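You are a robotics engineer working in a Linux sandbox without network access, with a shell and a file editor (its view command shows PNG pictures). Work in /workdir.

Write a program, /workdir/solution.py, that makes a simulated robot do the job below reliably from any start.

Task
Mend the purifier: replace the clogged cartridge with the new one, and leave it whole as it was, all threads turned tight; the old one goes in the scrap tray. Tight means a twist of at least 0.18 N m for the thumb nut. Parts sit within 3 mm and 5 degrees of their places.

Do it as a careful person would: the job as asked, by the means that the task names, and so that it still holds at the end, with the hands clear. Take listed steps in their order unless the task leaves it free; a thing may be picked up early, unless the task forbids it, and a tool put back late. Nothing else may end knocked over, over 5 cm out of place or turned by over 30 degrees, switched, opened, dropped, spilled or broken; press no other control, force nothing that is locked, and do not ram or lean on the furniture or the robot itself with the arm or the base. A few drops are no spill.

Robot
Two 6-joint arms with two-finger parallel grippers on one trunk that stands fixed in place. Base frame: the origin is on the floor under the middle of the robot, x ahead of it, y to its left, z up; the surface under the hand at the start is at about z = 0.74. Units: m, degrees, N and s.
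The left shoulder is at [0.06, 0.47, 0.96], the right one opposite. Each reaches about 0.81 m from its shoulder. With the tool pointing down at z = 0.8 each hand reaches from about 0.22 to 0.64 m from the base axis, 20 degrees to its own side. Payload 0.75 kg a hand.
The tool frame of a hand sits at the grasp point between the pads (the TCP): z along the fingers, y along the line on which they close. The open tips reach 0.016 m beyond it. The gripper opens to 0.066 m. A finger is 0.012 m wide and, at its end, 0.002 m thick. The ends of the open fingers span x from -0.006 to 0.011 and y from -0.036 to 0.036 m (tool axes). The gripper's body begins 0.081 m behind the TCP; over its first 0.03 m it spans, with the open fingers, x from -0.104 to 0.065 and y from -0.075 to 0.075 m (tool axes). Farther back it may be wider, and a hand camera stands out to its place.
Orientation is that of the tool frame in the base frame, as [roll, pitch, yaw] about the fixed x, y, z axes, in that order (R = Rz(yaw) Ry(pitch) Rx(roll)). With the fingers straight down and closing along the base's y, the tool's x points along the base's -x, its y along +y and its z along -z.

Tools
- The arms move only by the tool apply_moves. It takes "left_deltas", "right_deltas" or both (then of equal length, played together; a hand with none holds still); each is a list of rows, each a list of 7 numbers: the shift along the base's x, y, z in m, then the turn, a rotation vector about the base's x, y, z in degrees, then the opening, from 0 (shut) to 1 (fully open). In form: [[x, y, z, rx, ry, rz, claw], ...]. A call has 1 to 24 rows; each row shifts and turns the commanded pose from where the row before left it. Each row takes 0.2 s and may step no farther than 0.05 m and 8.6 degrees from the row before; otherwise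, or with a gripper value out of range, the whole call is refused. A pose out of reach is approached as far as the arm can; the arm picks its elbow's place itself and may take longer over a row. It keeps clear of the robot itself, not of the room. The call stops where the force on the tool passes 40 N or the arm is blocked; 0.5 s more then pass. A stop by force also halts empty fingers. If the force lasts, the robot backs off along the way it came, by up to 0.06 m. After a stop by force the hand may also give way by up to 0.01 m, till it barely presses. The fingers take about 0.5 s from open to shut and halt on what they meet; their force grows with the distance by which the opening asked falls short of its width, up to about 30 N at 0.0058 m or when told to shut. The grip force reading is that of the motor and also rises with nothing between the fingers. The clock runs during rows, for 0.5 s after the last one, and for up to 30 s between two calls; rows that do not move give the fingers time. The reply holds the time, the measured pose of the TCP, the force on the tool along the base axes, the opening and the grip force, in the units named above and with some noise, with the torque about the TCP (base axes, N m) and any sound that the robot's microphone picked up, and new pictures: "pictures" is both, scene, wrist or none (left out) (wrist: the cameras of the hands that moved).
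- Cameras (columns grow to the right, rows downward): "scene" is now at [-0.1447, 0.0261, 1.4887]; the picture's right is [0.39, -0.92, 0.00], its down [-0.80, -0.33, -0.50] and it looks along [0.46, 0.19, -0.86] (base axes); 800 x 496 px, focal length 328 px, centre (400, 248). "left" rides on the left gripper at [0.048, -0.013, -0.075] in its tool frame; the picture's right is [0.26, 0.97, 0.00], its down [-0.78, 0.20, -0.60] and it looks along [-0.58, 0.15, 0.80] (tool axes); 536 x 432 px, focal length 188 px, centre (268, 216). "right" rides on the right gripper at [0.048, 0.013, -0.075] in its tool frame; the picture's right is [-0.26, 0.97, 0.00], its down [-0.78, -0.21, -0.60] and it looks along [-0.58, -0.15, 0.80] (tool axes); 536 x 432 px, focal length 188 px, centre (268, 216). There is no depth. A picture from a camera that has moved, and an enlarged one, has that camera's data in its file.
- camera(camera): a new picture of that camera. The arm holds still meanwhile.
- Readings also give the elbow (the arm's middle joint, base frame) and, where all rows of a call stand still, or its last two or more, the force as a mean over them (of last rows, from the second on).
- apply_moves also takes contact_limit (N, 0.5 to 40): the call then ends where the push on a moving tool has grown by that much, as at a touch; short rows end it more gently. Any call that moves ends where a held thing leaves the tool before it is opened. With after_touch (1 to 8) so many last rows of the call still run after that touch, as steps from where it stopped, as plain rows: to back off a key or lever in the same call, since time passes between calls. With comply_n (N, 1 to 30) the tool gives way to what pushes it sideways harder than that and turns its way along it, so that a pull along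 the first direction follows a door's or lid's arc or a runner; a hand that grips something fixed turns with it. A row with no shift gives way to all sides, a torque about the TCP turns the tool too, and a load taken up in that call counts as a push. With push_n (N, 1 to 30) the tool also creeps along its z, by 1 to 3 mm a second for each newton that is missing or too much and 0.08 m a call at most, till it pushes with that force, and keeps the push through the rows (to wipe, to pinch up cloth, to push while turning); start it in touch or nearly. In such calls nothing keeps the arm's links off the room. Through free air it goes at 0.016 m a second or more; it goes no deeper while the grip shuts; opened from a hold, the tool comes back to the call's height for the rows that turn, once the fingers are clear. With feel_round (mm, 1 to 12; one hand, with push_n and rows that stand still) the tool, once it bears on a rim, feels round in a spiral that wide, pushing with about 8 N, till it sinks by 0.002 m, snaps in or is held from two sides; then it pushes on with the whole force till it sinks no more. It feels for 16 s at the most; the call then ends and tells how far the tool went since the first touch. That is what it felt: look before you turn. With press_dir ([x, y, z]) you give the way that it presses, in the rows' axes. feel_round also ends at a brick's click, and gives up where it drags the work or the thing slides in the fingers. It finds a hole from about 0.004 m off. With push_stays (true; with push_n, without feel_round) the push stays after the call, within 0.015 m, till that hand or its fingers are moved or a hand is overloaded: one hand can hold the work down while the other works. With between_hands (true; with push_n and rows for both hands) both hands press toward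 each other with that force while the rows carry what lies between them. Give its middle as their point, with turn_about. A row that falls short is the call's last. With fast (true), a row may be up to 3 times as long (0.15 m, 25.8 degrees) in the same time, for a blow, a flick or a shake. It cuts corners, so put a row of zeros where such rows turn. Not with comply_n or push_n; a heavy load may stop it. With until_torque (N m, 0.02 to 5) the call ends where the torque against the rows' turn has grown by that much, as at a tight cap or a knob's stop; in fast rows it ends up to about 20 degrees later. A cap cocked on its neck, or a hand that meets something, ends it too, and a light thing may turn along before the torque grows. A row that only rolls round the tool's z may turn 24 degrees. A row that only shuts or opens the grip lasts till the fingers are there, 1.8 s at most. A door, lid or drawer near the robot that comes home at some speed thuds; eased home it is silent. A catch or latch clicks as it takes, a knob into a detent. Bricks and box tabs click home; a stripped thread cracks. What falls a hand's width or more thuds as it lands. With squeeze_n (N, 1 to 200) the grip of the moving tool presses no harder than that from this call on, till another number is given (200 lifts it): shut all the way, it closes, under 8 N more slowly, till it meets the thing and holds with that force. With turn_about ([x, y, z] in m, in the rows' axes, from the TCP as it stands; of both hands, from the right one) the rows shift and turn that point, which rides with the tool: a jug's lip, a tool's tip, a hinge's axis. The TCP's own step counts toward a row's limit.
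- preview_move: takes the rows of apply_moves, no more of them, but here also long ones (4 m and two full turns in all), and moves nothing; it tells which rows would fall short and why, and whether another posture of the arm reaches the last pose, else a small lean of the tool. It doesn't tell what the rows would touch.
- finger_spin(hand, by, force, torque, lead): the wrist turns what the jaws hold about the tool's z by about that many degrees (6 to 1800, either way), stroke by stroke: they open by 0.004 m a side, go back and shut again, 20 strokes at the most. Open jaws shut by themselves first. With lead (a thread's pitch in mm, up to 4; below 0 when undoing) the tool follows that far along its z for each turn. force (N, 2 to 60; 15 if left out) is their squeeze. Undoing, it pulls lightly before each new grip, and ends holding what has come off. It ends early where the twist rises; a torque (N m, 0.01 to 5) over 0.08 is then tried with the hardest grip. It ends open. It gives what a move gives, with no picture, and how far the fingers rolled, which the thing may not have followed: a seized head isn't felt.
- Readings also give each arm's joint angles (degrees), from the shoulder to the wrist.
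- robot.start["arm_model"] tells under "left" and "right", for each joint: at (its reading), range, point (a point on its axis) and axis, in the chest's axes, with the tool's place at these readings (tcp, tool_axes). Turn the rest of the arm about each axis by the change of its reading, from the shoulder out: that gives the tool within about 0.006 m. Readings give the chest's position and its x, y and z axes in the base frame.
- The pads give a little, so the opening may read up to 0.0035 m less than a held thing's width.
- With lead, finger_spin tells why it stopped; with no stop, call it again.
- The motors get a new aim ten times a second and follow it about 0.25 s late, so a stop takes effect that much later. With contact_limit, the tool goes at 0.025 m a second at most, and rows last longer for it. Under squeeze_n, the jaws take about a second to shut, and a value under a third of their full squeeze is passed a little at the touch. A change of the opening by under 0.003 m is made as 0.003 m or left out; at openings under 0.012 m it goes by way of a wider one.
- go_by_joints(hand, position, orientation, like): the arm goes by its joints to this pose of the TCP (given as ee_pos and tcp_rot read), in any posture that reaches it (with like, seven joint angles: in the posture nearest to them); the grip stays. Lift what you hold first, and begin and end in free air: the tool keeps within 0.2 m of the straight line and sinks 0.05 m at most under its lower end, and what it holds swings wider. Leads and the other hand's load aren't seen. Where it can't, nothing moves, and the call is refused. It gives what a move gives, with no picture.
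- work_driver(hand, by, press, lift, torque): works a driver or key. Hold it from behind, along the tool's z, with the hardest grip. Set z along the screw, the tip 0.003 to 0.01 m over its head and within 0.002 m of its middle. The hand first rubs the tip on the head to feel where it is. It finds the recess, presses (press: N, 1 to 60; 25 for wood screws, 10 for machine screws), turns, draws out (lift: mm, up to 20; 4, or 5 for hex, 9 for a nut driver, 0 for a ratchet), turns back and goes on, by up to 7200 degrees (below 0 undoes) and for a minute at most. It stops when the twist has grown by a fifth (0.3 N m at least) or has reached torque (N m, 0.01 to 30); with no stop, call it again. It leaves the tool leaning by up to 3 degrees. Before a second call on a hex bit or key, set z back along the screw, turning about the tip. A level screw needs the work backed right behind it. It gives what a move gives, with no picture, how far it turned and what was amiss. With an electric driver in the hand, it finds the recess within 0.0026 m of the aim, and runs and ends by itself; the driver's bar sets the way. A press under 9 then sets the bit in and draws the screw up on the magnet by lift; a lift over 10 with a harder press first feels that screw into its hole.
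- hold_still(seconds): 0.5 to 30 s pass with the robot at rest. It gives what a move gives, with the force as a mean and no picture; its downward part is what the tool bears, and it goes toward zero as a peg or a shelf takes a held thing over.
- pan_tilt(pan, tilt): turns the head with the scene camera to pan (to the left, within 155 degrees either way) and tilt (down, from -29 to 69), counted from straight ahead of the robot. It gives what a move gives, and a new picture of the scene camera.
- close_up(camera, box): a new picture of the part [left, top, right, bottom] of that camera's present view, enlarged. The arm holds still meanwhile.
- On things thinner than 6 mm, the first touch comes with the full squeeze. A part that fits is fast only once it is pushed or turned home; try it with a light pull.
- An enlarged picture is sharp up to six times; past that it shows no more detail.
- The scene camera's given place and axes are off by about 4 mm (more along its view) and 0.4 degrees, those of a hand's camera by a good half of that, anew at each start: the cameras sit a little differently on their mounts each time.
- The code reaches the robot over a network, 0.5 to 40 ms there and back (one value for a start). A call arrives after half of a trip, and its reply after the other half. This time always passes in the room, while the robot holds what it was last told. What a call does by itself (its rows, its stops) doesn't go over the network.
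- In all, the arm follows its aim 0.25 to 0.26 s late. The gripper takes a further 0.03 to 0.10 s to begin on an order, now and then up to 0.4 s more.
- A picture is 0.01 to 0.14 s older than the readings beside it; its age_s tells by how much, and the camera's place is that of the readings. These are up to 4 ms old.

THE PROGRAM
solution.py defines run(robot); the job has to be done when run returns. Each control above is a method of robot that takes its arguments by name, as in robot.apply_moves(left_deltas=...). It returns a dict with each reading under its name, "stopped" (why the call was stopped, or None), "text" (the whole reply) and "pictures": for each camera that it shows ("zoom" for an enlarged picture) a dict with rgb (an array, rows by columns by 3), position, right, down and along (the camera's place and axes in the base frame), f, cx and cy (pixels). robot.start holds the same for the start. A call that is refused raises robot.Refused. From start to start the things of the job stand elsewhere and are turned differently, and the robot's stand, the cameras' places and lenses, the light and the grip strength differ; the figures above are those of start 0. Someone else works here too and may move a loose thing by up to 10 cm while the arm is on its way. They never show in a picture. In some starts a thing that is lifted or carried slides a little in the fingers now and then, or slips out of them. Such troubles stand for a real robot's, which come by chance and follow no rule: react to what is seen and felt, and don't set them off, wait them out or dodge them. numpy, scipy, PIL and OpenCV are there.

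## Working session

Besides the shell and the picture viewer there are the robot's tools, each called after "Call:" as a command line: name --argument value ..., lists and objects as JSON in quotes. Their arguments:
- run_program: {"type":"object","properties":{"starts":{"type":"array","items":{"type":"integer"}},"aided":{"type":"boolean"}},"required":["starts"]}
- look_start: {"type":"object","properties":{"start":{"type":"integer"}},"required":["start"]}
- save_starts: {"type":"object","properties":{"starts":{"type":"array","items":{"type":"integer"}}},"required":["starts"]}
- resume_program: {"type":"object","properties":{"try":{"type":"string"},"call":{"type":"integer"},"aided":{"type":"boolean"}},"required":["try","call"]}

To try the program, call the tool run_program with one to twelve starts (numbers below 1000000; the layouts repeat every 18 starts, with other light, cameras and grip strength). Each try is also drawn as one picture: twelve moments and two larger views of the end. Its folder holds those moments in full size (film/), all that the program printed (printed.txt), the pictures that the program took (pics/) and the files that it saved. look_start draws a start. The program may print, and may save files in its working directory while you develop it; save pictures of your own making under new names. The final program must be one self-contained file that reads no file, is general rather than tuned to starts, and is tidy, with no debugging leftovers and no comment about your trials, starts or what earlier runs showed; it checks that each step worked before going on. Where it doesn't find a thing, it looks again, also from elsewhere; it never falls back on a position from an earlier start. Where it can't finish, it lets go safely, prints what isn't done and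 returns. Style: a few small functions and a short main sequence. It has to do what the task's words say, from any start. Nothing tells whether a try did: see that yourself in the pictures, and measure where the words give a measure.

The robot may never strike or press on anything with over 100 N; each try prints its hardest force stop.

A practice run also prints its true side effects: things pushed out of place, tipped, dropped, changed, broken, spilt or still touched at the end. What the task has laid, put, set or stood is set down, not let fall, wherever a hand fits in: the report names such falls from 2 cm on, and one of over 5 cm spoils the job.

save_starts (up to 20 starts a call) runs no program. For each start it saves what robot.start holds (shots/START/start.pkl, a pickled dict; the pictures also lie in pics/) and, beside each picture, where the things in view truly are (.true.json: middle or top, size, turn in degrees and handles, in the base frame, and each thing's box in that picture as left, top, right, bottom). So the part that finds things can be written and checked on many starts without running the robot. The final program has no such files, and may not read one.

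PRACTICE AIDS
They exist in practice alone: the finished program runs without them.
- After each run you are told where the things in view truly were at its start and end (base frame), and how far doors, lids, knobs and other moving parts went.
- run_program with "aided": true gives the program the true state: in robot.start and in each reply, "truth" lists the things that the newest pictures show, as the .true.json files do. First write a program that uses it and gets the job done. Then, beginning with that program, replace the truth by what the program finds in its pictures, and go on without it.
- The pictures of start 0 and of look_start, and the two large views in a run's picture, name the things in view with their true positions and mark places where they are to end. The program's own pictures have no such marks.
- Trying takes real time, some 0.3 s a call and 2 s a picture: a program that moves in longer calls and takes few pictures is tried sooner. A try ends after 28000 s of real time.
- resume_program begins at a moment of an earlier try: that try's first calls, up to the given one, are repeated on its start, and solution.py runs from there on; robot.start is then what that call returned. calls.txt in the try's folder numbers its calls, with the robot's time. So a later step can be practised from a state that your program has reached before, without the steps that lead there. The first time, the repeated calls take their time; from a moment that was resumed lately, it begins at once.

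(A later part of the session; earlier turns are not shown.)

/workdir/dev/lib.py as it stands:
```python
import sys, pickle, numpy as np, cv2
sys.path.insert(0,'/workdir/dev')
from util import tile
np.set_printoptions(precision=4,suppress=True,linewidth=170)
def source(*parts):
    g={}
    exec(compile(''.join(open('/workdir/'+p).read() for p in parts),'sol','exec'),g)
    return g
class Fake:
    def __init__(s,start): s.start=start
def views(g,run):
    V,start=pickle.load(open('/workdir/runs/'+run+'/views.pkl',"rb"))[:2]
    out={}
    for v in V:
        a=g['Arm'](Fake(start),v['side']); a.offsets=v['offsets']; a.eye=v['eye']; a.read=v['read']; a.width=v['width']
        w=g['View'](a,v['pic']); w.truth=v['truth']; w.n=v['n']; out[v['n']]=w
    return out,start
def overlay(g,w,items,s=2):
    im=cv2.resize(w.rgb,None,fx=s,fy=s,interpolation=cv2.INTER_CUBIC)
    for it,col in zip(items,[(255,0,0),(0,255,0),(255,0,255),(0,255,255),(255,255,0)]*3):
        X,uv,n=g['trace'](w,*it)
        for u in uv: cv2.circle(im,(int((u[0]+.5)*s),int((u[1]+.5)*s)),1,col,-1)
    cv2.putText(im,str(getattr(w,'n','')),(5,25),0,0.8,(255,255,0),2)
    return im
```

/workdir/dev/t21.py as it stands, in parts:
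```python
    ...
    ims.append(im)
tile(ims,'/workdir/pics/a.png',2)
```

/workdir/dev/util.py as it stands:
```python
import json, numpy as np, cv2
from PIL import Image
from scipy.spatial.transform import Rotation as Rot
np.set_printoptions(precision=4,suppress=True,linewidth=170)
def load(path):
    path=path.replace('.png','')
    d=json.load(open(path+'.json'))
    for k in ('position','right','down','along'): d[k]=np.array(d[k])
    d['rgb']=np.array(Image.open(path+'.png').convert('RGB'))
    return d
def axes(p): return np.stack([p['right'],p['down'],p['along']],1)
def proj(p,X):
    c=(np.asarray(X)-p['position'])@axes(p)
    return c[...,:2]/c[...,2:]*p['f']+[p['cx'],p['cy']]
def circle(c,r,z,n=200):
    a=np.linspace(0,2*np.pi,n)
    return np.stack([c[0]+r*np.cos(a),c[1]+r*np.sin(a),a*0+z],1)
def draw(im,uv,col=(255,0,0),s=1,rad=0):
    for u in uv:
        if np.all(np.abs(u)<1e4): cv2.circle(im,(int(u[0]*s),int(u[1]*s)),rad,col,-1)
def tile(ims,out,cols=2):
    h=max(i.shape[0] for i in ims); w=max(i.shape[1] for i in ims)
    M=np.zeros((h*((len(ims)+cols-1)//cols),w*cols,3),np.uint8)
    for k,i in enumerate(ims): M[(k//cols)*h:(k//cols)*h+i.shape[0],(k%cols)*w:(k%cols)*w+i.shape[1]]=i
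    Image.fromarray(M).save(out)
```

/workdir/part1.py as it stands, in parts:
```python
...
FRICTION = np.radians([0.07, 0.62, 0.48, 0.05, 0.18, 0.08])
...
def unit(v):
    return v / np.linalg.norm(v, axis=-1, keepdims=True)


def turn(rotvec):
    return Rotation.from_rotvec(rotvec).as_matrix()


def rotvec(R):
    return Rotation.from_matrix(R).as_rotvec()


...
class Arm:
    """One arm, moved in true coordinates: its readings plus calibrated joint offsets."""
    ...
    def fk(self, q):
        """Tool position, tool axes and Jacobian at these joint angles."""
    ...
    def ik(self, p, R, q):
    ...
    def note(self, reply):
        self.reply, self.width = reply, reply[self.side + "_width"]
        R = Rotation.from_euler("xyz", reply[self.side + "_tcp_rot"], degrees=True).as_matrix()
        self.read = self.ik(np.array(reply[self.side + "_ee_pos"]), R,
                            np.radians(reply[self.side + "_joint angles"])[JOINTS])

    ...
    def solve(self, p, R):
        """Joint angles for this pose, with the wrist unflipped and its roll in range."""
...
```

```bash
cd /workdir; cat > dev/t23.py <<'E'
from lib import *
g=source('part1.py','part2.py'); globals().update(g)
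V,start,tape=pickle.load(open('/workdir/runs/008_start7/views.pkl','rb'))
a=Arm(Fake(start),'left')
p,R=a.fk(a.read)[:2]
for n,(name,kw,r) in enumerate(tape):
    if 'left_deltas' not in kw: continue
    for row in kw['left_deltas']: p=p+row[:3]; R=turn(np.radians(row[3:6]))@R
    a.note(r)
    q=a.ik(p,R,a.read)
    row=np.array(kw['left_deltas'][0][3:6])
    ang=np.degrees(np.arccos(abs(unit(row)@R[:,2]))) if np.linalg.norm(row)>9 else 0
    if n<135: print(n,np.degrees(q-a.read).round(2),((p-a.fk(a.read)[0])*1000).round(1),round(ang,2) or '',r['stopped'] or '')
    if r['stopped']: p,R=a.fk(a.read)[:2]
print(tape[202][2]['text']); print(tape[203][2]['stopped'])
E
cd dev; python3 t23.py
```

```text
2 [ 0.31  0.14  0.36 -0.67 -0.59  0.43] [ 0.3 -0.3 -2.9]  
4 [ 0.46  0.38 -0.96 -1.06  0.26  0.57] [ 2.1 -2.4  1.8]  
6 [ 0.25  0.51 -0.15 -1.02 -0.15  0.52] [ 1.8 -0.  -3.5]  
8 [ 0.46  0.44 -1.26 -1.01  0.23  0.45] [ 2.5 -3.7  2.5]  
10 [ 0.39  0.4  -1.14 -0.91  0.15  0.37] [ 2.5 -3.4  2.3]  
11 [-0.02 -0.97  1.15  0.49 -2.2  -0.8 ] [ 1.2 -3.5  2.7] 1.23 
12 [-0.05 -0.66  1.36  0.49 -2.15 -0.16] [ 0.3 -2.3 -1.1]  
13 [-0.02 -2.05  1.71  0.41 -2.46 -0.33] [ 1.  -3.   9.8]  
15 [-0.16 -2.    1.64  0.39 -2.22 -0.37] [ 1.6 -1.7  9.7]  
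16 [-0.17 -1.98  1.59  0.38 -2.15  0.51] [ 1.6 -1.6  9.7]  
17 [-0.02 -1.97  1.61 -0.04 -2.16  0.44] [ 1.7 -1.5  9.6]  
18 [ 0.01 -1.91  1.55 -0.17 -2.09  0.48] [ 1.8 -1.4  9.4]  
19 [ 0.01 -1.84  1.44 -0.19 -1.94  0.36] [ 1.8 -1.3  9.3]  
20 [-0.3  -1.37  1.    0.77 -1.26  0.04] [ 0.9 -0.9  7.3] 2.06 
21 [-0.29 -1.33  0.88  0.82 -1.37 -0.46] [ 1.3 -1.8  7.5]  
22 [-0.01 -2.06  1.75  0.86 -2.25 -0.89] [-0.9 -3.4  9.6] 2.12 
23 [ 0.08 -2.31  1.91  0.71 -2.43 -0.16] [-1.  -3.6 11.1]  
24 [ 0.1  -2.49  2.03  0.75 -2.65 -0.11] [-1.  -4.2 12. ]  
25 [-0.05 -2.56  2.    0.68 -2.58 -0.13] [ 0.1 -3.  12.9]  
26 [-0.07 -2.37  1.7   0.66 -2.25 -0.15] [ 0.3 -2.9 12.7]  
27 [ 0.18 -1.48  0.69  0.95 -2.02  0.28] [-0.1 -7.3  9.7] 2.81 
28 [-0.1  -1.4   0.55  0.84 -1.46 -0.38] [ 1.2 -4.3  9.8]  
29 [-0.35 -2.49  1.89  0.74 -2.69 -0.79] [ 2.5 -2.  12.8] 2.84 
30 [-0.14 -2.45  0.98  0.5  -2.34 -0.23] [ 3.6 -5.  17.3]  
31 [-0.14 -2.14  1.15  0.46 -2.23 -0.  ] [ 2.8 -3.7 13.5]  
32 [-0.2  -1.06  1.52  0.67 -2.2  -0.48] [ 0.6 -1.5  1.7]  
34 [ 0.02 -1.05  1.43  0.64 -2.2  -0.34] [-0.5 -3.1  2.1]  
35 [-0.22 -1.14  1.48  0.8  -2.21 -0.04] [ 0.7 -2.   2.6] 2.97 
36 [-0.29 -1.01  1.06  1.1  -1.59 -0.37] [ 0.2 -2.   3.6]  
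37 [ 0.18 -1.59  2.01  0.81 -2.12 -0.68] [-3.6 -2.6  4. ] 2.99 
38 [-0.03 -2.49  0.87  0.62 -2.04  0.12] [ 2.2 -5.5 18.2]  
39 [-0.08 -2.53  1.75  0.67 -2.27 -0.08] [ 0.3 -2.8 13.8]  
40 [ 0.2  -2.47  1.69  0.5  -2.41 -0.04] [-0.7 -4.7 13.6]  
41 [-0.2  -1.99  1.16  1.09 -1.96 -0.11] [ 0.9 -3.9 12. ] 2.96 
42 [-0.21 -2.01  1.01  0.97 -1.52 -0.49] [ 0.7 -3.  12.9]  
43 [-0.31 -2.46  1.74  0.71 -2.63 -0.58] [ 2.5 -2.5 13.2] 2.99 
44 [-0.26 -2.36  0.79  0.7  -2.42 -0.22] [ 4.6 -5.4 17.4]  
45 [-0.2  -1.18  1.    0.5  -2.04 -0.05] [ 2.4 -2.7  5.5]  
46 [-0.17 -1.04  1.28  0.58 -1.99 -0.36] [ 0.9 -1.8  2.8]  
48 [ 0.03 -1.13  1.35  0.51 -2.16 -0.24] [ 0.  -3.1  3.2]  
49 [-0.3  -1.09  1.23  0.81 -1.88  0.19] [ 1.3 -1.5  3.5] 2.98 
50 [-0.3  -1.13  1.01  1.07 -1.52 -0.36] [ 0.5 -2.   5. ]  
51 [ 0.   -1.88  1.98  0.58 -2.41 -0.49] [-0.8 -2.2  6.8] 3.0 
52 [ 0.06 -2.38  1.31  0.36 -2.44  0.16] [ 1.8 -4.9 14.8]  
53 [ 0.27 -2.31  1.18  0.54 -2.23  0.12] [-0.2 -6.4 14.8]  
54 [-0.46 -1.92  0.88  0.93 -1.67  0.06] [ 3.2 -2.2 12.9] 3.03 
55 [-0.47 -1.87  0.82  1.11 -1.6  -0.29] [ 2.8 -2.5 12.7]  
56 [-0.17 -2.43  1.6   0.62 -2.35 -0.24] [ 1.6 -2.9 13.8] 3.06 
57 [-0.24 -2.28  1.5   0.53 -1.99 -0.02] [ 1.7 -1.4 12.9]  
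58 [-0.23 -1.07  1.37  0.46 -2.27  0.05] [ 2.  -1.7  2.6]  
59 [-0.23 -1.    1.05  0.63 -2.52 -0.04] [ 3.1 -3.8  3.7]  
61 [ 0.02 -1.05  1.18  0.65 -2.29 -0.  ] [ 0.5 -4.3  3.4]  
62 [  0.46  -2.05   4.61   3.52  -7.23 158.9 ] [ -7.9 -15.6  -5.8] 2.66 stopped in row 8 (left hand): the held thing left the tool; the commanded pose is now the measured one
63 [ 0.01 -1.28  0.06  0.04 -0.3   0.37] [ 1.  -1.6 11.1]  
65 [ 0.24 -0.21 -0.48  0.02  0.37  0.18] [-0.9 -2.3  4.3]  
66 [ 0.64 -0.02 -0.41  0.22  0.34  0.85] [-4.3 -5.   2.2]  
67 [ 0.07 -2.32  4.62 -0.7  -5.36 -0.03] [ 1.4  0.9 -3. ]  
68 [-0.09 -2.24  5.18 -0.6  -5.4   0.44] [ 0.4  3.6 -6.4]  
69 [-0.09 -3.08  4.96 -0.82 -5.37  0.8 ] [1.8 3.1 2.5]  
70 [ 0.01 -3.91  5.23 -0.61 -5.57  0.93] [0.7 1.9 8.6]  
71 [ 0.22 -3.5   4.57 -0.63 -5.1   0.91] [-0.  -0.   8.3]  
72 [-0.59 -3.79  5.14  0.71 -5.53 -0.05] [1.6 2.5 7.8] 3.37 
73 [-0.5  -3.92  5.1   0.76 -5.31 -0.26] [0.4 2.3 9.2]  
75 [-0.57 -3.36  4.88  0.76 -5.33 -0.25] [1.2 2.4 5.4]  
76 [-0.55 -3.28  4.76  0.72 -5.2  -0.23] [1.2 2.4 5.3]  
77 [-0.15 -3.29  4.63 -0.45 -5.05  0.15] [1.4 2.5 6.2] 3.39 
78 [-0.16 -3.77  4.29 -0.52 -5.1   0.69] [ 3.3  0.9 12.3]  
79 [-0.12 -3.59  4.73 -0.69 -5.18  0.68] [2.  2.6 8.3]  
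80 [-0.08 -3.49  4.32 -0.72 -5.12  0.52] [2.9 1.1 9.7]  
82 [ 0.3  -3.43  4.41 -0.74 -5.05  0.6 ] [-0.1 -0.6  8.7]  
83 [-0.33 -3.58  4.94  0.76 -5.13 -0.2 ] [-0.8  1.4  7.2] 3.56 
84 [-0.56 -3.33  4.26  0.73 -4.92 -0.12] [2.4 1.1 8.3]  
86 [-0.52 -4.47  5.04  0.74 -5.29 -0.07] [ 1.3  1.7 14.4]  
88 [-0.28 -0.02  0.34  0.22  0.01 -0.42] [ 0.5  2.1 -1.5]  
89 [-0.06 -0.03  0.   -0.2   0.74 -0.13] [-0.8  2.7  0.5]  
91 [-1.17 -0.76  1.31  1.71 -1.25 -1.35] [-0.7  2.9 -2.1]  
92 [-1.42  1.55  0.2   2.89 -1.07 -3.67] [-0.3  3.8 -9.8]  
93 [-1.35  1.58 -0.78  2.9  -0.88 -3.35] [ 3.9 -1.7 -7.2]  
94 [-1.36  2.47 -0.82  3.01 -1.66 -3.43] [  3.8  -1.1 -12.6]  
95 [-1.33  1.69 -0.6   3.02 -1.33 -3.53] [ 3.6 -1.1 -8.6]  
96 [-1.28 -0.23 -0.22  2.17 -0.95 -2.48] [ 5.3 -2.7  2.1]  
98 [-1.17 -0.64  0.36  1.63 -0.87 -1.61] [2.1 0.2 1.9]  
99 [-1.22 -0.5   0.43  1.92 -0.95 -1.77] [ 1.5 -0.1  0.7]  
100 [-0.24  0.7  -0.65 -0.31  0.71 -0.28] [ 2.4  2.1 -2.7]  
102 [ 0.07  0.9  -1.14 -0.61  0.63  0.23] [ 2.5 -0.6 -2.3]  
103 [-0.11 -0.55 -0.91 -0.32  0.82  0.08] [ 2.8 -0.   9.7]  
104 [-0.28 -0.79 -0.26 -0.28  1.04  0.07] [1.6 3.5 8.5]  
105 [-0.28 -0.84 -0.88 -0.25  0.7   0.12] [ 4.1  0.5 12.2]  
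106 [-0.28  1.17 -0.52 -0.11  0.68  0.07] [ 1.   3.2 -7.9]  
108 [-0.25  1.14 -0.51 -0.11  0.7   0.1 ] [ 0.8  3.1 -7.7]  
109 [-0.21 -0.9  -1.3  -0.16  1.2  -0.05] [ 2.9  0.3 14.9]  
110 [-0.12  0.02 -0.27 -0.14  0.48 -0.05] [0.6 1.6 1.2]  
113 [-1.53 -0.27  1.21  1.16 -0.75 -1.2 ] [-0.9  4.6 -5. ]  
114 [-1.83  1.78  0.46  1.9  -1.22 -2.8 ] [ -0.1   4.4 -10.2]  
115 [-1.61  1.64 -0.37  1.82 -1.3  -2.56] [ 4.8  0.1 -6.6]  
116 [-1.67  3.03  0.44  1.86 -1.9  -2.69] [ -0.9   4.6 -15.9]  
117 [-1.61  1.86  0.25  1.74 -1.17 -2.67] [ 0.2  3.9 -9.7]  
118 [-1.53  0.46 -0.24  1.44 -0.46 -2.14] [ 3.8  1.2 -1.3]  
120 [-1.6   0.36 -0.31  1.53 -0.3  -1.87] [ 3.6  0.8 -0.4]  
121 [-1.64  0.37 -0.24  1.6  -0.46 -1.93] [ 3.7  0.7 -0.8]  
122 [-0.2   0.79 -0.71  0.04  0.58 -0.16] [ 1.6  0.5 -3.2]  
124 [-0.12  1.01 -1.25 -0.07  0.51 -0.05] [ 2.9 -1.3 -2.8]  
125 [-0.06 -0.41 -0.98 -0.18  0.44 -0.06] [ 3.1 -1.8  8.7]  
126 [-0.15  1.17 -0.68 -0.13  0.86 -0.05] [ 0.3  2.4 -7.1]  
128 [-0.17  1.12 -0.72 -0.13  0.95 -0.07] [ 0.4  2.5 -6.5]  
129 [-0.23 -0.82 -1.44 -0.02  1.18  0.03] [ 4.2 -1.4 14.8]  
130 [-0.13 -1.11 -0.81 -0.21  0.69  0.18] [ 2.6 -0.1 14.2]  
133 [-1.34 -0.56  0.61  1.55 -0.64 -1.31] [1.9 4.  0.7]  
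134 [-1.29  1.57 -0.64  2.07  0.16 -2.65] [ 1.5  3.9 -8.8]  
clock: 264.1
left_ee_pos: [0.3984, 0.0907, 0.8806]
left_tcp_rot: [177.9, -0.8, 127.7]
left_wrist_force: [-2.4, 2.5, 0.2]
left_mean force: [0.33, -0.7, 4.84]
left_moment: [-0.18, -0.11, 0.01]
left_width: 0.0375
left_grasp_force: 33.4
left_joint angles: [49.1, 35.9, 0.0, 71.2, -2.3, 73.8, -2.6]
left_elbow: [0.2071, 0.3011, 1.1683]
right_ee_pos: [0.2672, -0.3032, 1.0546]
right_tcp_rot: [179.7, 0.4, 179.9]
right_wrist_force: [0.9, -0.5, 0.9]
right_mean force: [0.01, 0.07, -0.05]
right_moment: [0.0, 0.01, -0.03]
right_width: 0.066
right_grasp_force: 0.1
right_joint angles: [38.9, -17.9, 0.0, 109.7, 0.0, 87.7, 38.9]
right_elbow: [0.032, -0.492, 1.2637]
left joints allow a turn about the tool's z of: [170.0, -170.0]
the left tool went since the first touch: [-0.0067, 0.0051, -0.0547]
chest position: [-0.0002, -0.0002, 0.9602]
chest axes: [[1.0, 0.0, 0.0], [0.0, 1.0, 0.0], [0.0, 0.0, 1.0]]
stopped in row 3 (left hand): it sank and bears again, or is held from two sides; the commanded pose is now the measured one
stopped in row 5 (left hand): the force on the tool changed by as much as was asked; the commanded pose now lies on the row's line, as far along as the tool got
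```

```bash
cd /workdir; cat > dev/t24.py <<'E'
from lib import *
g=source('part1.py','part2.py'); globals().update(g)
run=sys.argv[1]; lo,hi=int(sys.argv[2]),int(sys.argv[3]); side=sys.argv[4] if len(sys.argv)>4 else 'left'
V,start,tape=pickle.load(open(f'/workdir/runs/{run}/views.pkl','rb'))
a=Arm(Fake(start),side)
D=[];dp=np.zeros(3);dR=np.eye(3)
for n,(name,kw,r) in enumerate(tape):
    if side+'_deltas' not in kw or n<lo or n>hi: continue
    for row in kw[side+'_deltas']: dp=dp+row[:3]; dR=turn(np.radians(row[3:6]))@dR
    a.note(r); D.append((n,dp,dR,a.read,np.abs(r[side+'_wrist_force'][2])<4.5))
def lags(x):
    d=x[:6]; p,R=a.fk(D[0][3]+d+x[6:])[:2]; p=p-D[0][1]; R=D[0][2].T@R; out=[]
    for n,dp,dR,q,free in D:
        pp,RR,J=a.fk(q+d); out.append(np.linalg.solve(J,np.r_[p+dp-pp,rotvec(dR@R@RR.T)]))
    return np.array(out)
free=np.array([d[4] for d in D])
def res(x): return np.r_[(lags(x)[free]/(FRICTION+.002)).ravel(),x[:6]/.1]
r0=least_squares(lambda y:res(np.r_[np.zeros(6),y]),np.zeros(6)); print('no offsets',r0.cost)
r=least_squares(res,np.zeros(12),x_scale=.01); print(r.cost,np.degrees(r.x))
L=np.degrees(lags(r.x)); print(L[free].std(0))
for d,l in list(zip(D,L))[::3]: print(d[0],l.round(2),round(np.degrees(d[3][5])))
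E
cd dev; python3 t24.py 008_start7 63 199;  python3 t24.py 008_start7 2 61 | head -3; python3 t24.py 008_start1 2 26 | head -3
```

```text
no offsets 431.89309752084347
288.29287454615127 [-0.0911 -0.9836 -1.0815 -0.0313  0.3613  0.7181  0.1916 -1.2712  0.5676  0.2009 -1.0817  0.2964]
[0.1577 0.7127 0.5159 0.1624 0.2878 0.2692]
63 [ 0.19 -1.29  0.59  0.21 -1.09  0.29] -1
67 [ 0.06  0.84 -0.42 -0.03  0.09 -0.43] -159
70 [-0.04 -1.12  0.79  0.18 -0.38  0.35] -157
73 [ 0.02 -1.14  0.73 -0.   -0.18  0.23] 159
77 [-0.18 -0.57  0.29  0.28  0.14 -0.4 ] -159
80 [-0.11 -0.61 -0.28  0.02  0.16 -0.03] -159
84 [-0.03 -0.26 -0.62 -0.05  0.41  0.33] 159
89 [ 0.09  0.26 -0.02  0.01  0.21 -0.23] -3
93 [-0.12  0.8  -0.08  0.07 -0.04 -0.  ] 65
96 [-0.04 -0.77  0.15 -0.33 -0.    0.41] 65
100 [-0.1   0.69 -0.21 -0.08  0.01 -0.38] -3
104 [-0.14 -0.85  0.34 -0.06  0.23 -0.07] -2
108 [-0.12  0.81  0.55  0.11 -0.29 -0.05] -2
113 [ 0.07  0.14  0.54 -0.25 -0.06  0.39] 50
116 [-0.1   1.83  1.05 -0.05 -0.96  0.07] 50
120 [-0.03  0.25 -0.57  0.03  0.44  0.09] 50
124 [ 0.01  0.88 -0.5   0.15 -0.37 -0.18] -2
128 [-0.03  0.75  0.41  0.11 -0.08 -0.22] -2
133 [-0.24 -0.38  0.48 -0.04 -0.16  0.1 ] 55
136 [-0.37  0.84  0.1   0.35 -0.37 -0.86] 54
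140 [ 0.06 -0.27 -0.77 -0.09  0.57  0.07] 54
144 [-0.01  0.88 -0.56  0.03 -0.03  0.09] -3
148 [-0.02 -1.52 -0.6   0.12 -0.43 -0.21] -2
153 [-0.17  0.92  0.43  0.1   0.07 -0.26] 55
156 [-0.14  0.95  0.77  0.03  0.05 -0.32] 54
160 [ 0.01 -0.18 -0.49 -0.18 -0.02  0.22] 53
164 [ 0.05  0.73  0.53 -0.07 -0.25 -0.19] -3
168 [ 0.09 -0.92 -0.81 -0.09  0.32  0.08] -3
173 [ 0.02  0.61 -0.17  0.13  0.12 -0.05] 40
176 [ 0.12 -0.62 -0.16 -0.07  0.2   0.33] 39
182 [ 0.02  0.78 -0.41 -0.05  0.13 -0.18] -3
186 [ 0.12  0.78  0.59  0.16  0.07 -0.18] 41
189 [ 0.27  0.73  0.77 -0.43 -0.26  0.21] 40
192 [-0.09  1.18 -1.23  0.    0.49 -0.27] -3
197 [ 0.14 -0.85  0.14 -0.29  0.26  0.29] -3
no offsets 208.51053180172343
127.51371262408641 [ 0.9893 -1.9535  2.7267 -0.0014 -2.5061  0.514   0.0371  0.9759  0.2266  0.141  -0.2012 -0.151 ]
[0.1452 0.6307 0.3071 0.1369 0.2398 0.2967]
no offsets 54.34571845636388
35.75130578529362 [-0.4297 -0.4354 -1.4705 -0.0313  0.592   0.1639 -0.182   0.6789  0.4375  0.2775 -0.12   -0.3765]
[0.1677 0.7618 0.4061 0.1279 0.2372 0.148 ]
```

```bash
cd /workdir; cat > dev/t25.py <<'E'
from lib import *
g=source('part1.py','part2.py'); globals().update(g)
V,start,tape=pickle.load(open(f'/workdir/runs/008_start7/views.pkl','rb'))
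a=Arm(Fake(start),'left'); off=V[-1]['offsets']
for n,(name,kw,r) in enumerate(tape[:60]):
    if 'left_deltas' not in kw: continue
    a.note(r); row=np.array(kw['left_deltas'][0][3:6])
    R=Rotation.from_euler('xyz',r['left_tcp_rot'],degrees=True).as_matrix()
    print(n,'axis',(unit(row)*-np.sign(row[2])).round(3) if np.linalg.norm(row)>9 else '-','z read',R[:,2].round(3),'z true',a.fk(a.read+off)[1][:,2].round(3),r['left_joint angles'],np.degrees(a.read).round(1))
E
cd dev; python3 t25.py | head -40
```

```text
2 axis - z read [-0.019  0.006 -1.   ] z true [-0.036 -0.034 -0.999] [48.3, 12.6, 0.0, 89.8, 0.7, 78.7, 0.1] [48.2 12.6 89.7  0.6 78.7  0.1]
4 axis - z read [-0.008 -0.007 -1.   ] z true [-0.023 -0.048 -0.999] [45.8, 24.3, 0.0, 73.6, 0.6, 82.2, -2.3] [45.8 24.3 73.6  0.6 82.1 -2.3]
6 axis - z read [-0.004  0.001 -1.   ] z true [-0.024 -0.037 -0.999] [53.6, 25.3, 0.0, 75.6, 0.1, 79.4, 5.4] [53.6 25.3 75.6  0.1 79.3  5.4]
8 axis - z read [-0.004  0.001 -1.   ] z true [-0.02  -0.039 -0.999] [48.3, 34.7, 0.0, 65.7, 0.1, 79.8, 0.5] [48.2 34.7 65.8  0.1 79.7  0.4]
10 axis - z read [-0.002  0.003 -1.   ] z true [-0.019 -0.037 -0.999] [48.3, 34.8, 0.0, 65.6, 0.1, 79.8, 0.5] [48.3 34.8 65.7  0.  79.8  0.4]
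11 axis [-0.005  0.006 -1.   ] z read [-0.043  0.031 -0.999] z true [-0.06  -0.01  -0.998] [48.0, 37.2, 0.0, 61.6, 0.7, 84.2, -159.9] [  47.9   37.2   61.6    0.7   84.1 -159.9]
12 axis - z read [-0.009  0.054 -0.998] z true [-0.026  0.014 -1.   ] [48.9, 38.1, 0.0, 64.0, -1.7, 80.5, -158.9] [  48.9   38.1   64.1   -1.7   80.4 -158.9]
13 axis - z read [-0.     0.052 -0.999] z true [-0.018  0.012 -1.   ] [49.1, 38.1, 0.0, 65.7, -2.0, 78.4, -158.3] [  49.    38.2   65.7   -2.    78.3 -158.4]
15 axis - z read [ 0.002  0.048 -0.999] z true [-0.016  0.009 -1.   ] [49.2, 38.0, 0.0, 65.8, -1.9, 78.1, -158.4] [  49.2   38.1   65.8   -2.    78.1 -158.4]
16 axis - z read [ 0.008  0.051 -0.999] z true [-0.01   0.011 -1.   ] [49.3, 38.0, 0.0, 65.9, -2.3, 78.0, -149.0] [  49.3   38.    65.9   -2.3   77.9 -149. ]
17 axis - z read [ 0.007  0.05  -0.999] z true [-0.01   0.011 -1.   ] [49.3, 38.0, 0.0, 65.9, -2.3, 78.0, -138.7] [  49.3   38.    65.9   -2.3   77.9 -138.7]
18 axis - z read [ 0.011  0.053 -0.999] z true [-0.007  0.013 -1.   ] [49.4, 38.0, 0.0, 65.9, -2.5, 78.0, -128.5] [  49.4   38.    65.9   -2.5   78.  -128.6]
19 axis - z read [ 0.015  0.057 -0.998] z true [-0.003  0.017 -1.   ] [49.6, 38.0, 0.0, 65.9, -2.8, 78.1, -118.2] [  49.5   38.    65.8   -2.9   78.  -118.2]
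20 axis [ 0.011  0.042 -0.999] z read [-0.008  0.038 -0.999] z true [-0.025 -0.002 -1.   ] [48.8, 38.1, 0.0, 65.2, -1.1, 78.6, 158.7] [ 48.8  38.1  65.2  -1.1  78.5 158.7]
21 axis - z read [-0.01   0.041 -0.999] z true [-0.027  0.001 -1.   ] [48.9, 38.1, 0.0, 65.2, -1.1, 78.8, 159.3] [ 48.8  38.1  65.4  -1.1  78.6 159.2]
22 axis [ 0.012  0.043 -0.999] z read [ 0.009  0.053 -0.999] z true [-0.009  0.013 -1.   ] [49.0, 38.1, 0.0, 65.7, -2.4, 78.1, -158.8] [  49.    38.1   65.7   -2.4   78.1 -158.8]
23 axis - z read [ 0.013  0.046 -0.999] z true [-0.004  0.007 -1.   ] [49.0, 37.8, 0.0, 66.4, -2.4, 77.4, -158.9] [  49.    37.8   66.4   -2.4   77.3 -158.9]
24 axis - z read [ 0.013  0.046 -0.999] z true [-0.004  0.007 -1.   ] [49.1, 37.6, 0.0, 66.7, -2.4, 77.3, -158.8] [  49.1   37.6   66.7   -2.4   77.2 -158.8]
25 axis - z read [ 0.015  0.042 -0.999] z true [-0.003  0.002 -1.   ] [49.3, 37.4, 0.0, 67.0, -2.3, 76.9, -158.7] [  49.3   37.4   67.    -2.3   76.8 -158.8]
26 axis - z read [ 0.017  0.038 -0.999] z true [-0.001 -0.001 -1.   ] [49.3, 37.2, 0.0, 67.3, -2.3, 76.5, -158.7] [  49.3   37.2   67.3   -2.2   76.5 -158.7]
27 axis [ 0.019  0.036 -0.999] z read [-0.013  0.036 -0.999] z true [-0.03  -0.004 -1.   ] [48.4, 37.1, 0.0, 66.9, -0.8, 78.0, 158.5] [ 48.4  37.1  66.8  -0.8  78.  158.5]
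28 axis - z read [-0.009  0.028 -1.   ] z true [-0.026 -0.011 -1.   ] [48.7, 37.1, 0.0, 66.9, -0.7, 77.6, 159.3] [ 48.7  37.1  67.   -0.7  77.5 159.2]
29 axis [ 0.02   0.037 -0.999] z read [ 0.014  0.044 -0.999] z true [-0.004  0.005 -1.   ] [49.6, 37.3, 0.0, 67.2, -2.3, 76.9, -158.6] [  49.6   37.3   67.2   -2.3   76.9 -158.5]
30 axis - z read [ 0.017  0.035 -0.999] z true [-0.001 -0.005 -1.   ] [49.2, 37.1, 0.0, 67.0, -2.1, 76.7, -159.0] [  49.2   37.1   67.1   -2.1   76.7 -159. ]
31 axis - z read [ 0.019  0.035 -0.999] z true [ 0.002 -0.004 -1.   ] [49.2, 36.9, 0.0, 67.0, -2.2, 76.9, -159.0] [  49.2   36.9   67.    -2.2   76.9 -159.1]
32 axis - z read [ 0.018  0.044 -0.999] z true [ 0.     0.005 -1.   ] [49.2, 36.8, 0.0, 67.6, -2.5, 76.8, -158.6] [  49.2   36.9   67.6   -2.5   76.8 -158.5]
34 axis - z read [ 0.016  0.045 -0.999] z true [-0.001  0.005 -1.   ] [49.1, 36.9, 0.0, 67.6, -2.4, 76.9, -158.6] [  49.    36.8   67.7   -2.5   76.8 -158.7]
35 axis [ 0.003  0.059 -0.998] z read [-0.019  0.041 -0.999] z true [-0.036  0.002 -0.999] [48.6, 37.7, 0.0, 66.1, -0.8, 78.6, 158.5] [ 48.6  37.8  66.1  -0.8  78.6 158.6]
36 axis - z read [-0.011  0.041 -0.999] z true [-0.028  0.001 -1.   ] [48.7, 37.6, 0.0, 66.5, -1.1, 78.0, 159.0] [ 48.6  37.6  66.5  -1.1  78.  158.9]
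37 axis [ 0.004  0.059 -0.998] z read [ 0.02   0.045 -0.999] z true [ 0.002  0.005 -1.   ] [48.9, 37.3, 0.0, 67.1, -2.7, 76.7, -158.5] [  48.8   37.4   67.1   -2.6   76.7 -158.6]
38 axis - z read [ 0.02   0.037 -0.999] z true [ 0.002 -0.002 -1.   ] [49.2, 37.1, 0.0, 66.9, -2.4, 76.8, -158.7] [  49.1   37.2   66.8   -2.3   76.8 -158.8]
39 axis - z read [ 0.017  0.043 -0.999] z true [-0.001  0.003 -1.   ] [49.2, 37.1, 0.0, 66.9, -2.4, 77.2, -158.3] [  49.2   37.1   66.9   -2.4   77.2 -158.3]
40 axis - z read [ 0.013  0.043 -0.999] z true [-0.005  0.003 -1.   ] [48.9, 37.0, 0.0, 66.9, -2.2, 77.4, -158.4] [  48.9   37.    67.    -2.2   77.3 -158.3]
41 axis [ 0.017  0.04  -0.999] z read [-0.012  0.038 -0.999] z true [-0.029 -0.002 -1.   ] [48.6, 37.4, 0.0, 65.9, -0.9, 78.8, 158.9] [ 48.6  37.4  66.   -0.9  78.7 159. ]
42 axis - z read [-0.011  0.033 -0.999] z true [-0.028 -0.006 -1.   ] [48.6, 37.4, 0.0, 66.1, -0.8, 78.2, 159.4] [ 48.6  37.4  66.1  -0.8  78.2 159.3]
43 axis [ 0.018  0.04  -0.999] z read [ 0.013  0.046 -0.999] z true [-0.004  0.007 -1.   ] [49.4, 37.0, 0.0, 67.0, -2.4, 77.5, -158.8] [  49.4   37.    66.9   -2.4   77.5 -158.8]
44 axis - z read [ 0.02   0.037 -0.999] z true [ 0.003 -0.003 -1.   ] [49.2, 36.8, 0.0, 66.9, -2.3, 77.1, -159.1] [  49.2   36.8   66.8   -2.3   77.1 -159.1]
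45 axis - z read [ 0.018  0.034 -0.999] z true [ 0.001 -0.006 -1.   ] [49.1, 36.8, 0.0, 66.9, -2.1, 77.0, -159.2] [  49.1   36.8   66.8   -2.1   77.1 -159.2]
46 axis - z read [ 0.015  0.043 -0.999] z true [-0.002  0.004 -1.   ] [49.1, 36.8, 0.0, 67.4, -2.3, 77.1, -158.8] [  49.1   36.8   67.4   -2.4   77.1 -158.8]
48 axis - z read [ 0.012  0.045 -0.999] z true [-0.005  0.005 -1.   ] [49.0, 36.8, 0.0, 67.3, -2.4, 77.3, -158.8] [  48.9   36.8   67.3   -2.3   77.3 -158.9]
```

```bash
cd /workdir; cat > dev/show.py <<'E'
from lib import *
V=pickle.load(open(f'/workdir/runs/{sys.argv[1]}/views.pkl','rb'))[0]
V={v['n']:v for v in V}; ims=[]
for n in sys.argv[3:]:
    im=V[int(n)]['pic']['rgb'].copy(); cv2.putText(im,n,(5,25),0,.8,(255,255,0),2); ims.append(im)
tile(ims,'/workdir/pics/a.png',int(sys.argv[2]))
E
cd dev; python3 show.py 008_start7 3 87 97 112 119 123 132 139 143 151 158 162 170
```

```text
(no output)
```

View /workdir/pics/a.png

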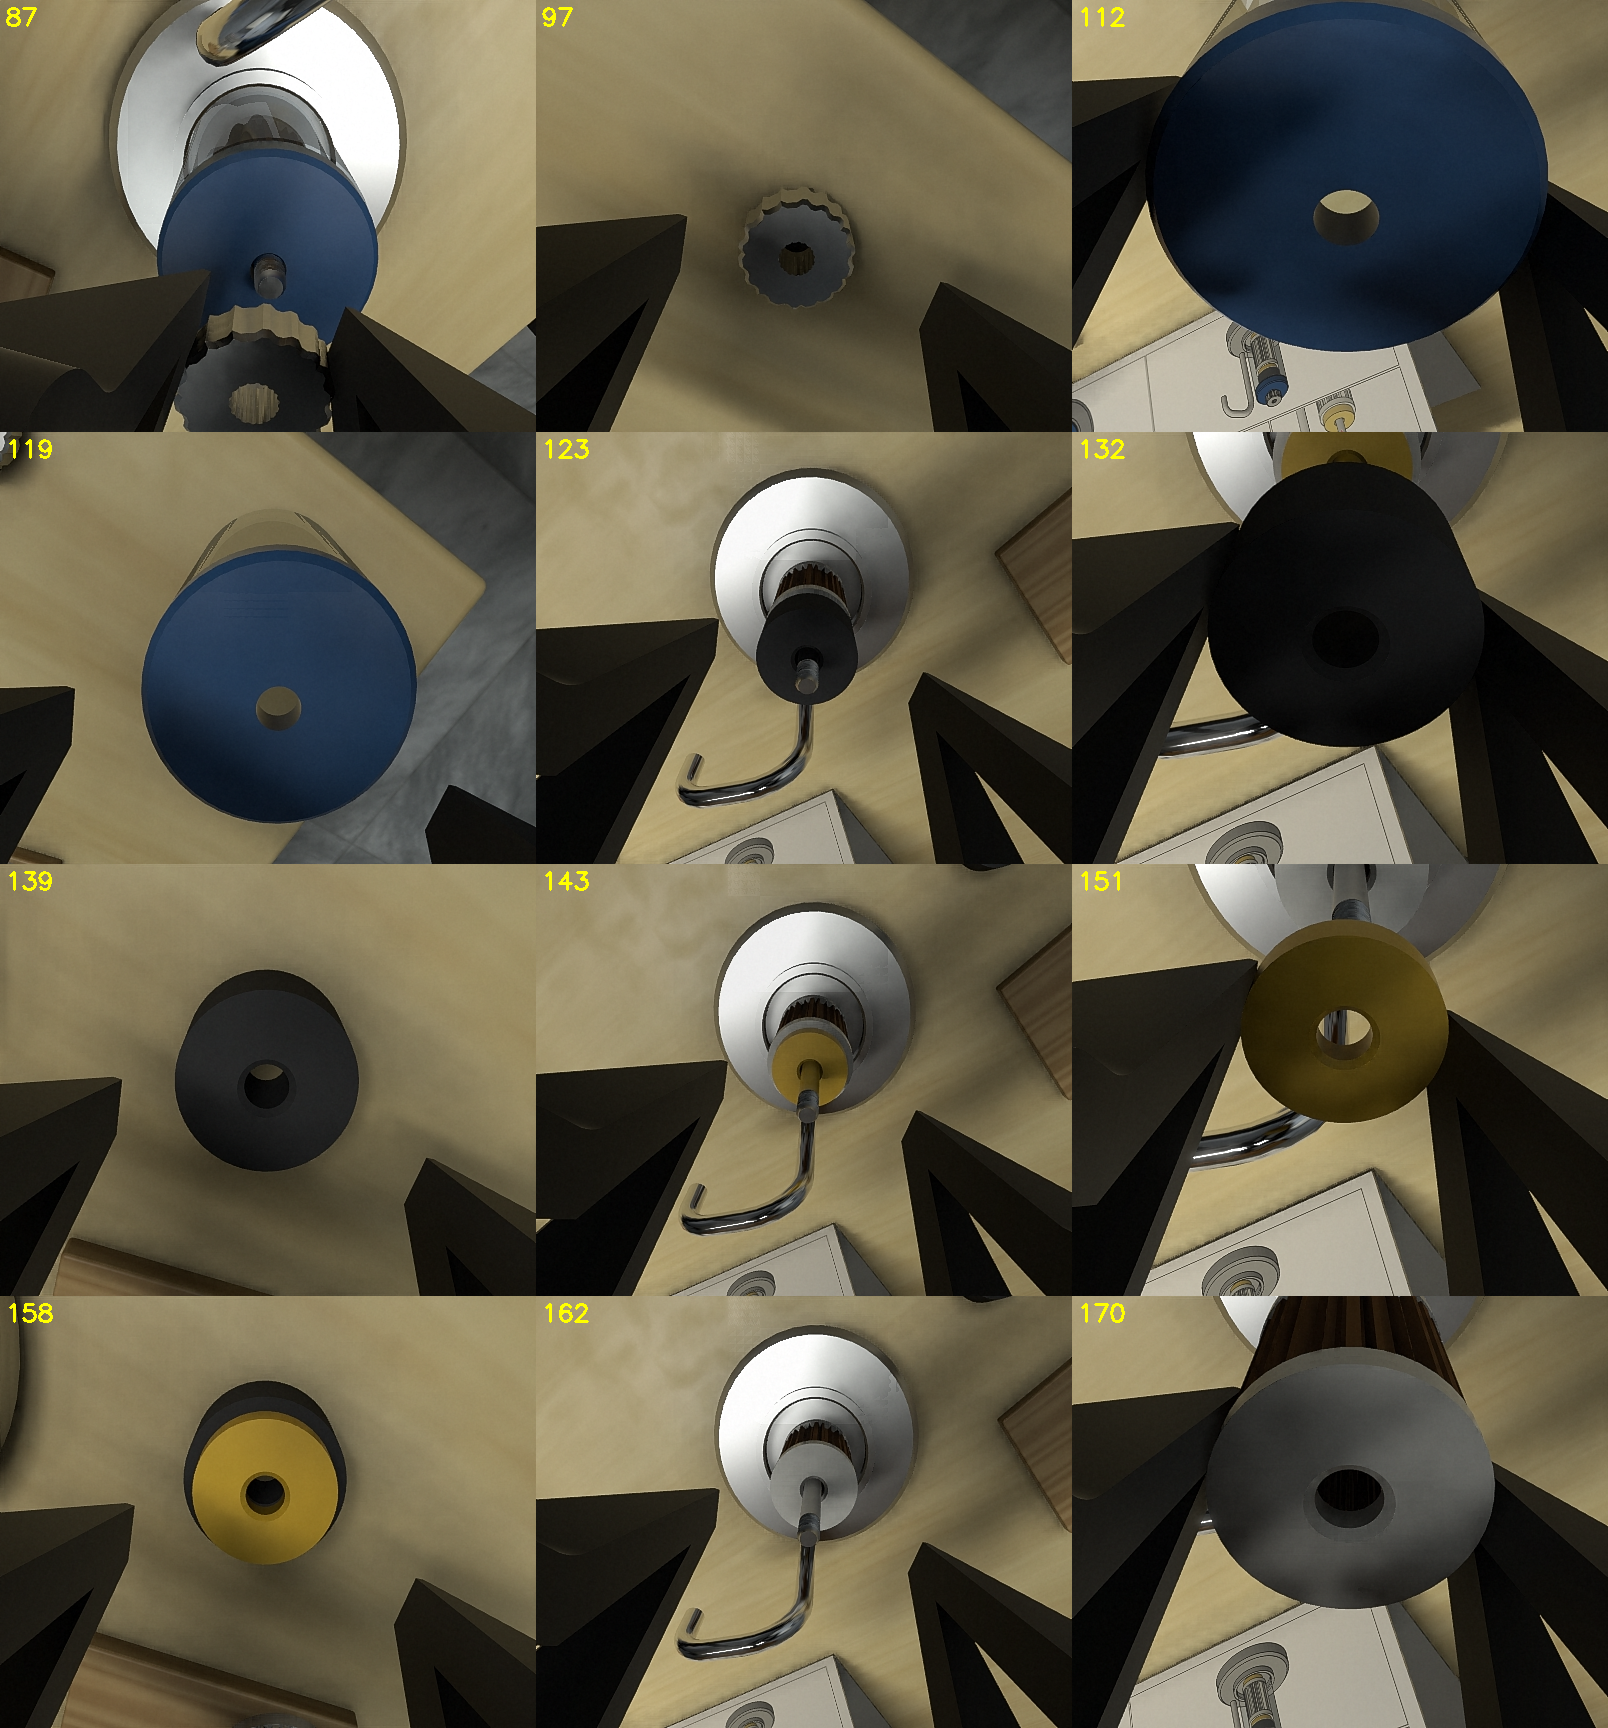

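```bash
cd /workdir/dev; python3 show.py 008_start7 3 60 64 74 177 181 185 193 201 206; cp ../pics/a.png ../pics/b.png; python3 show.py 008_start1 3 12 14 29 31 51 53
```

```text
(no output)
```

View /workdir/pics/b.png

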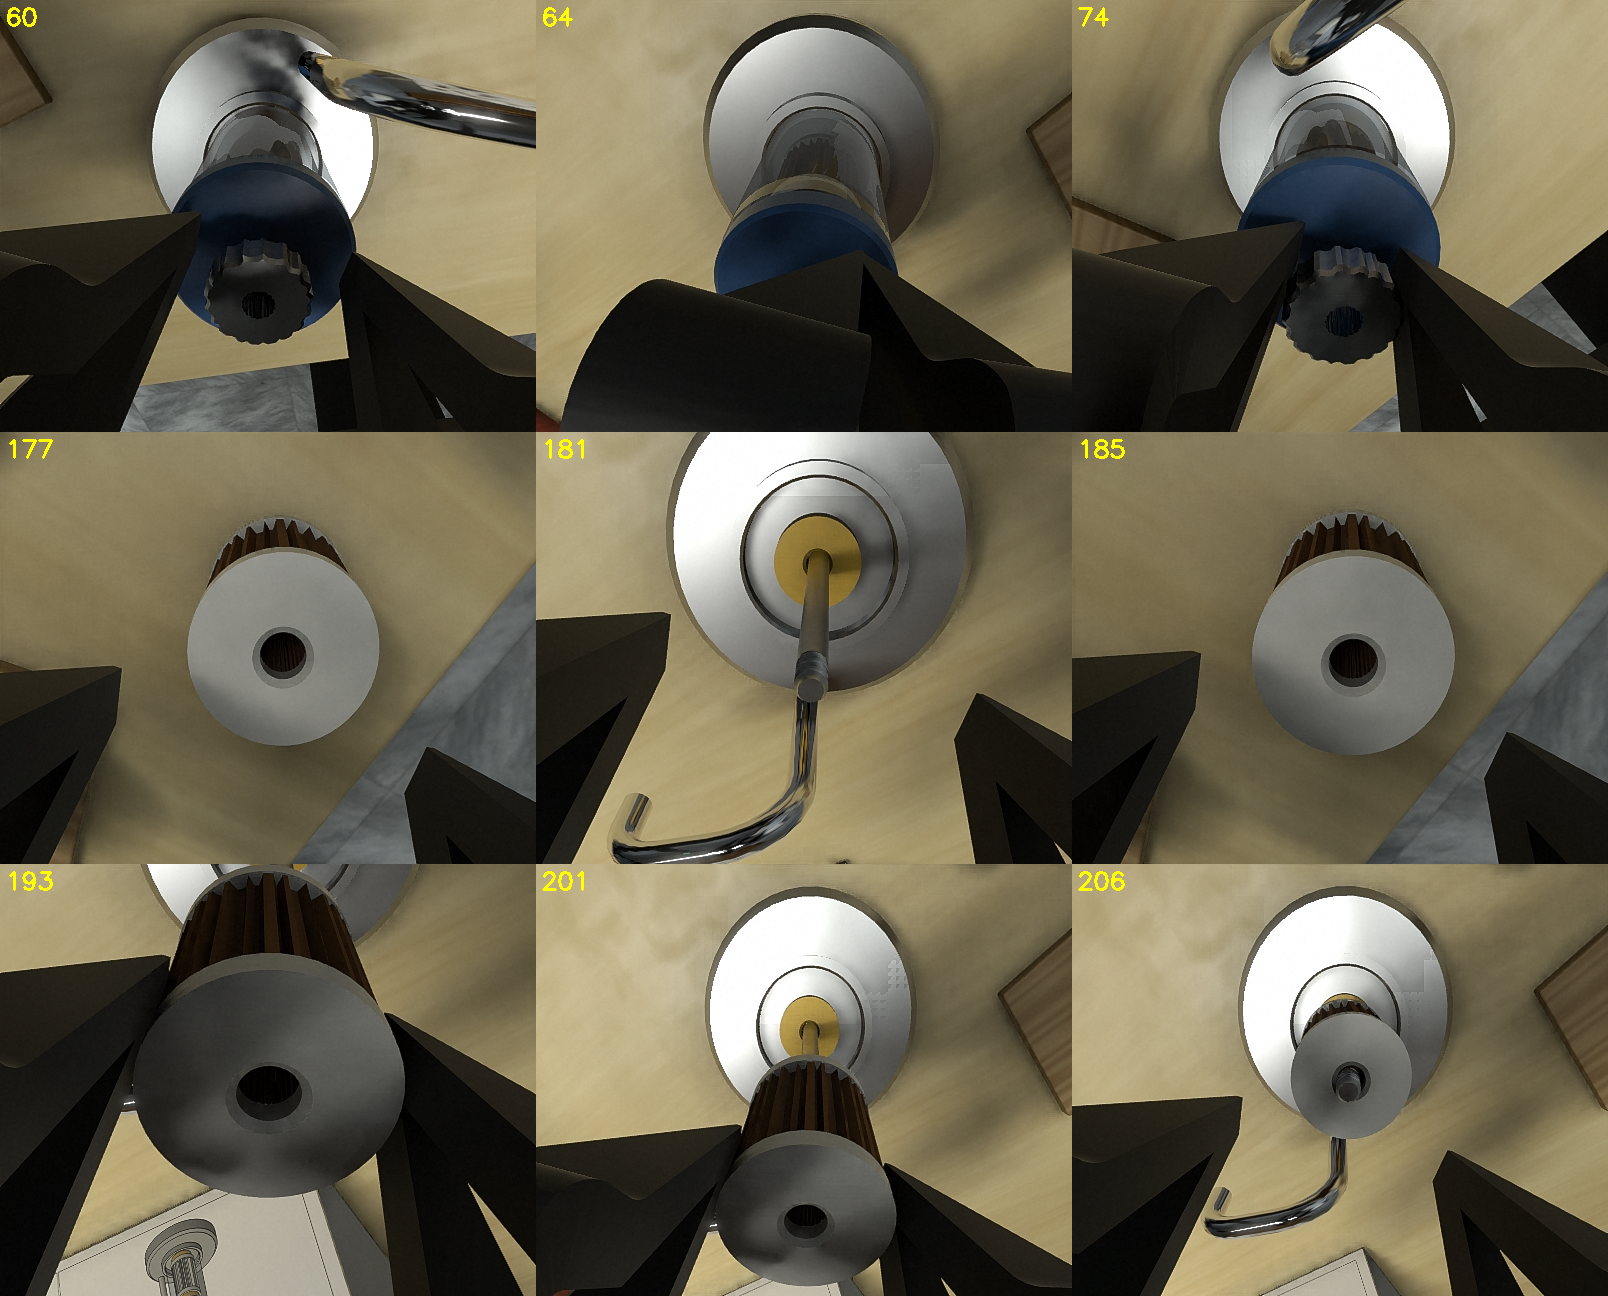

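View /workdir/pics/a.png

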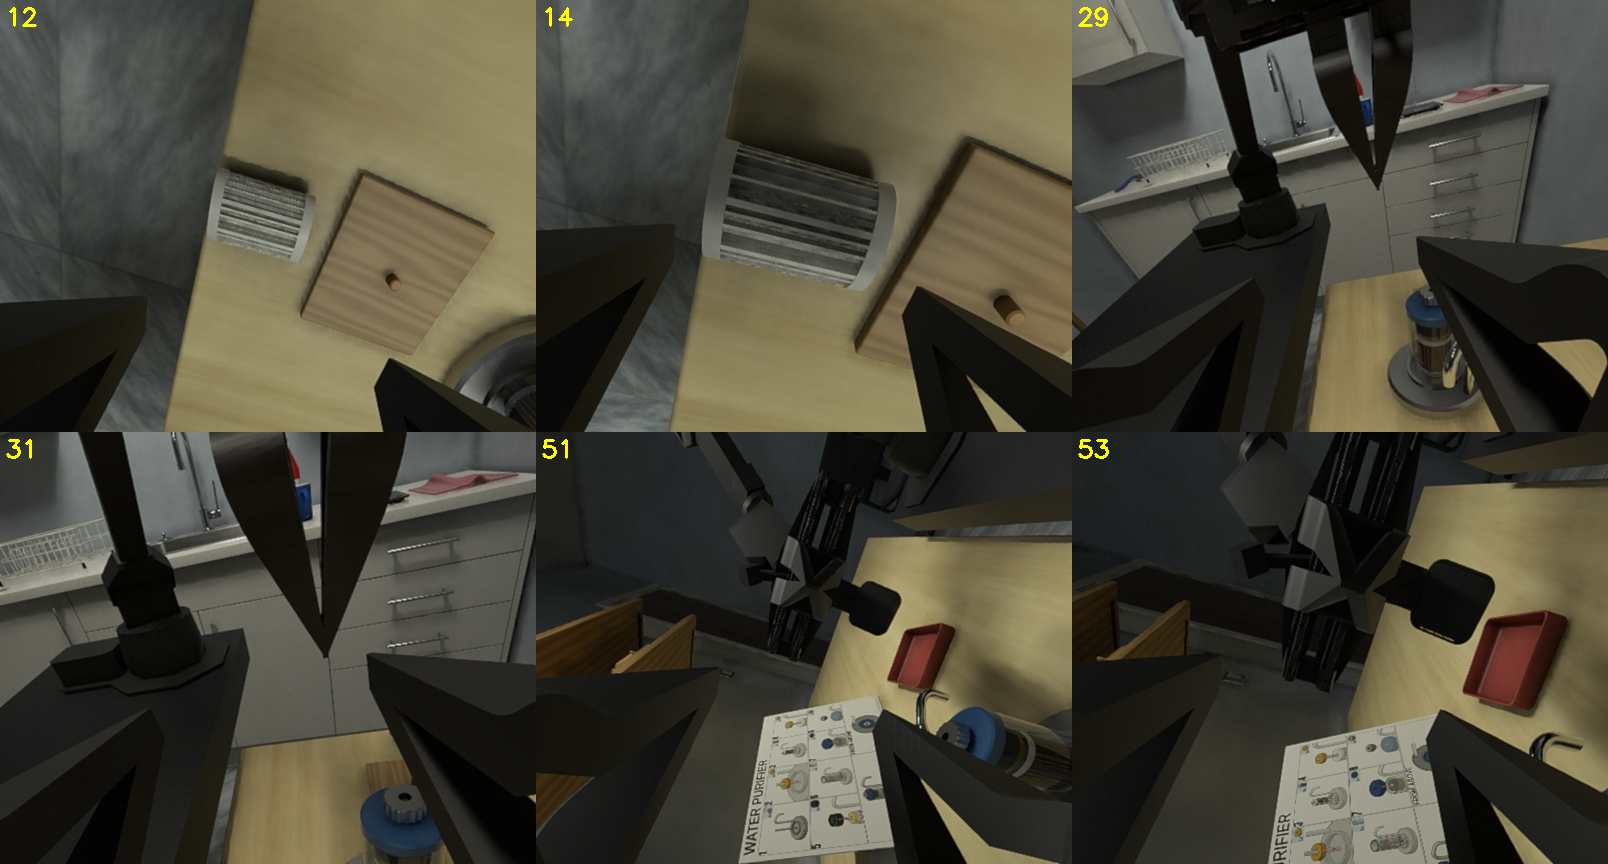

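```bash
cd /workdir/dev; cat > t26.py <<'E'
from lib import *
V=pickle.load(open(f'/workdir/runs/008_start7/views.pkl','rb'))[0]
V={v['n']:v for v in V}; ims=[]
for n,(x,y) in ((181,(277,215)),(87,(268,275)),(206,(278,215)),(143,(272,225)),(151,(275,60)),(97,(262,250))):
    im=V[n]['pic']['rgb'][max(y-60,0):y+60,x-60:x+60]
    im=(np.clip(im/255*1.5,0,1)**.8*255).astype(np.uint8)
    ims.append(cv2.resize(im,None,fx=4.4,fy=4.4,interpolation=cv2.INTER_CUBIC))
tile(ims,'/workdir/pics/a.png',3)
E
python3 t26.py
```

```text
(no output)
```

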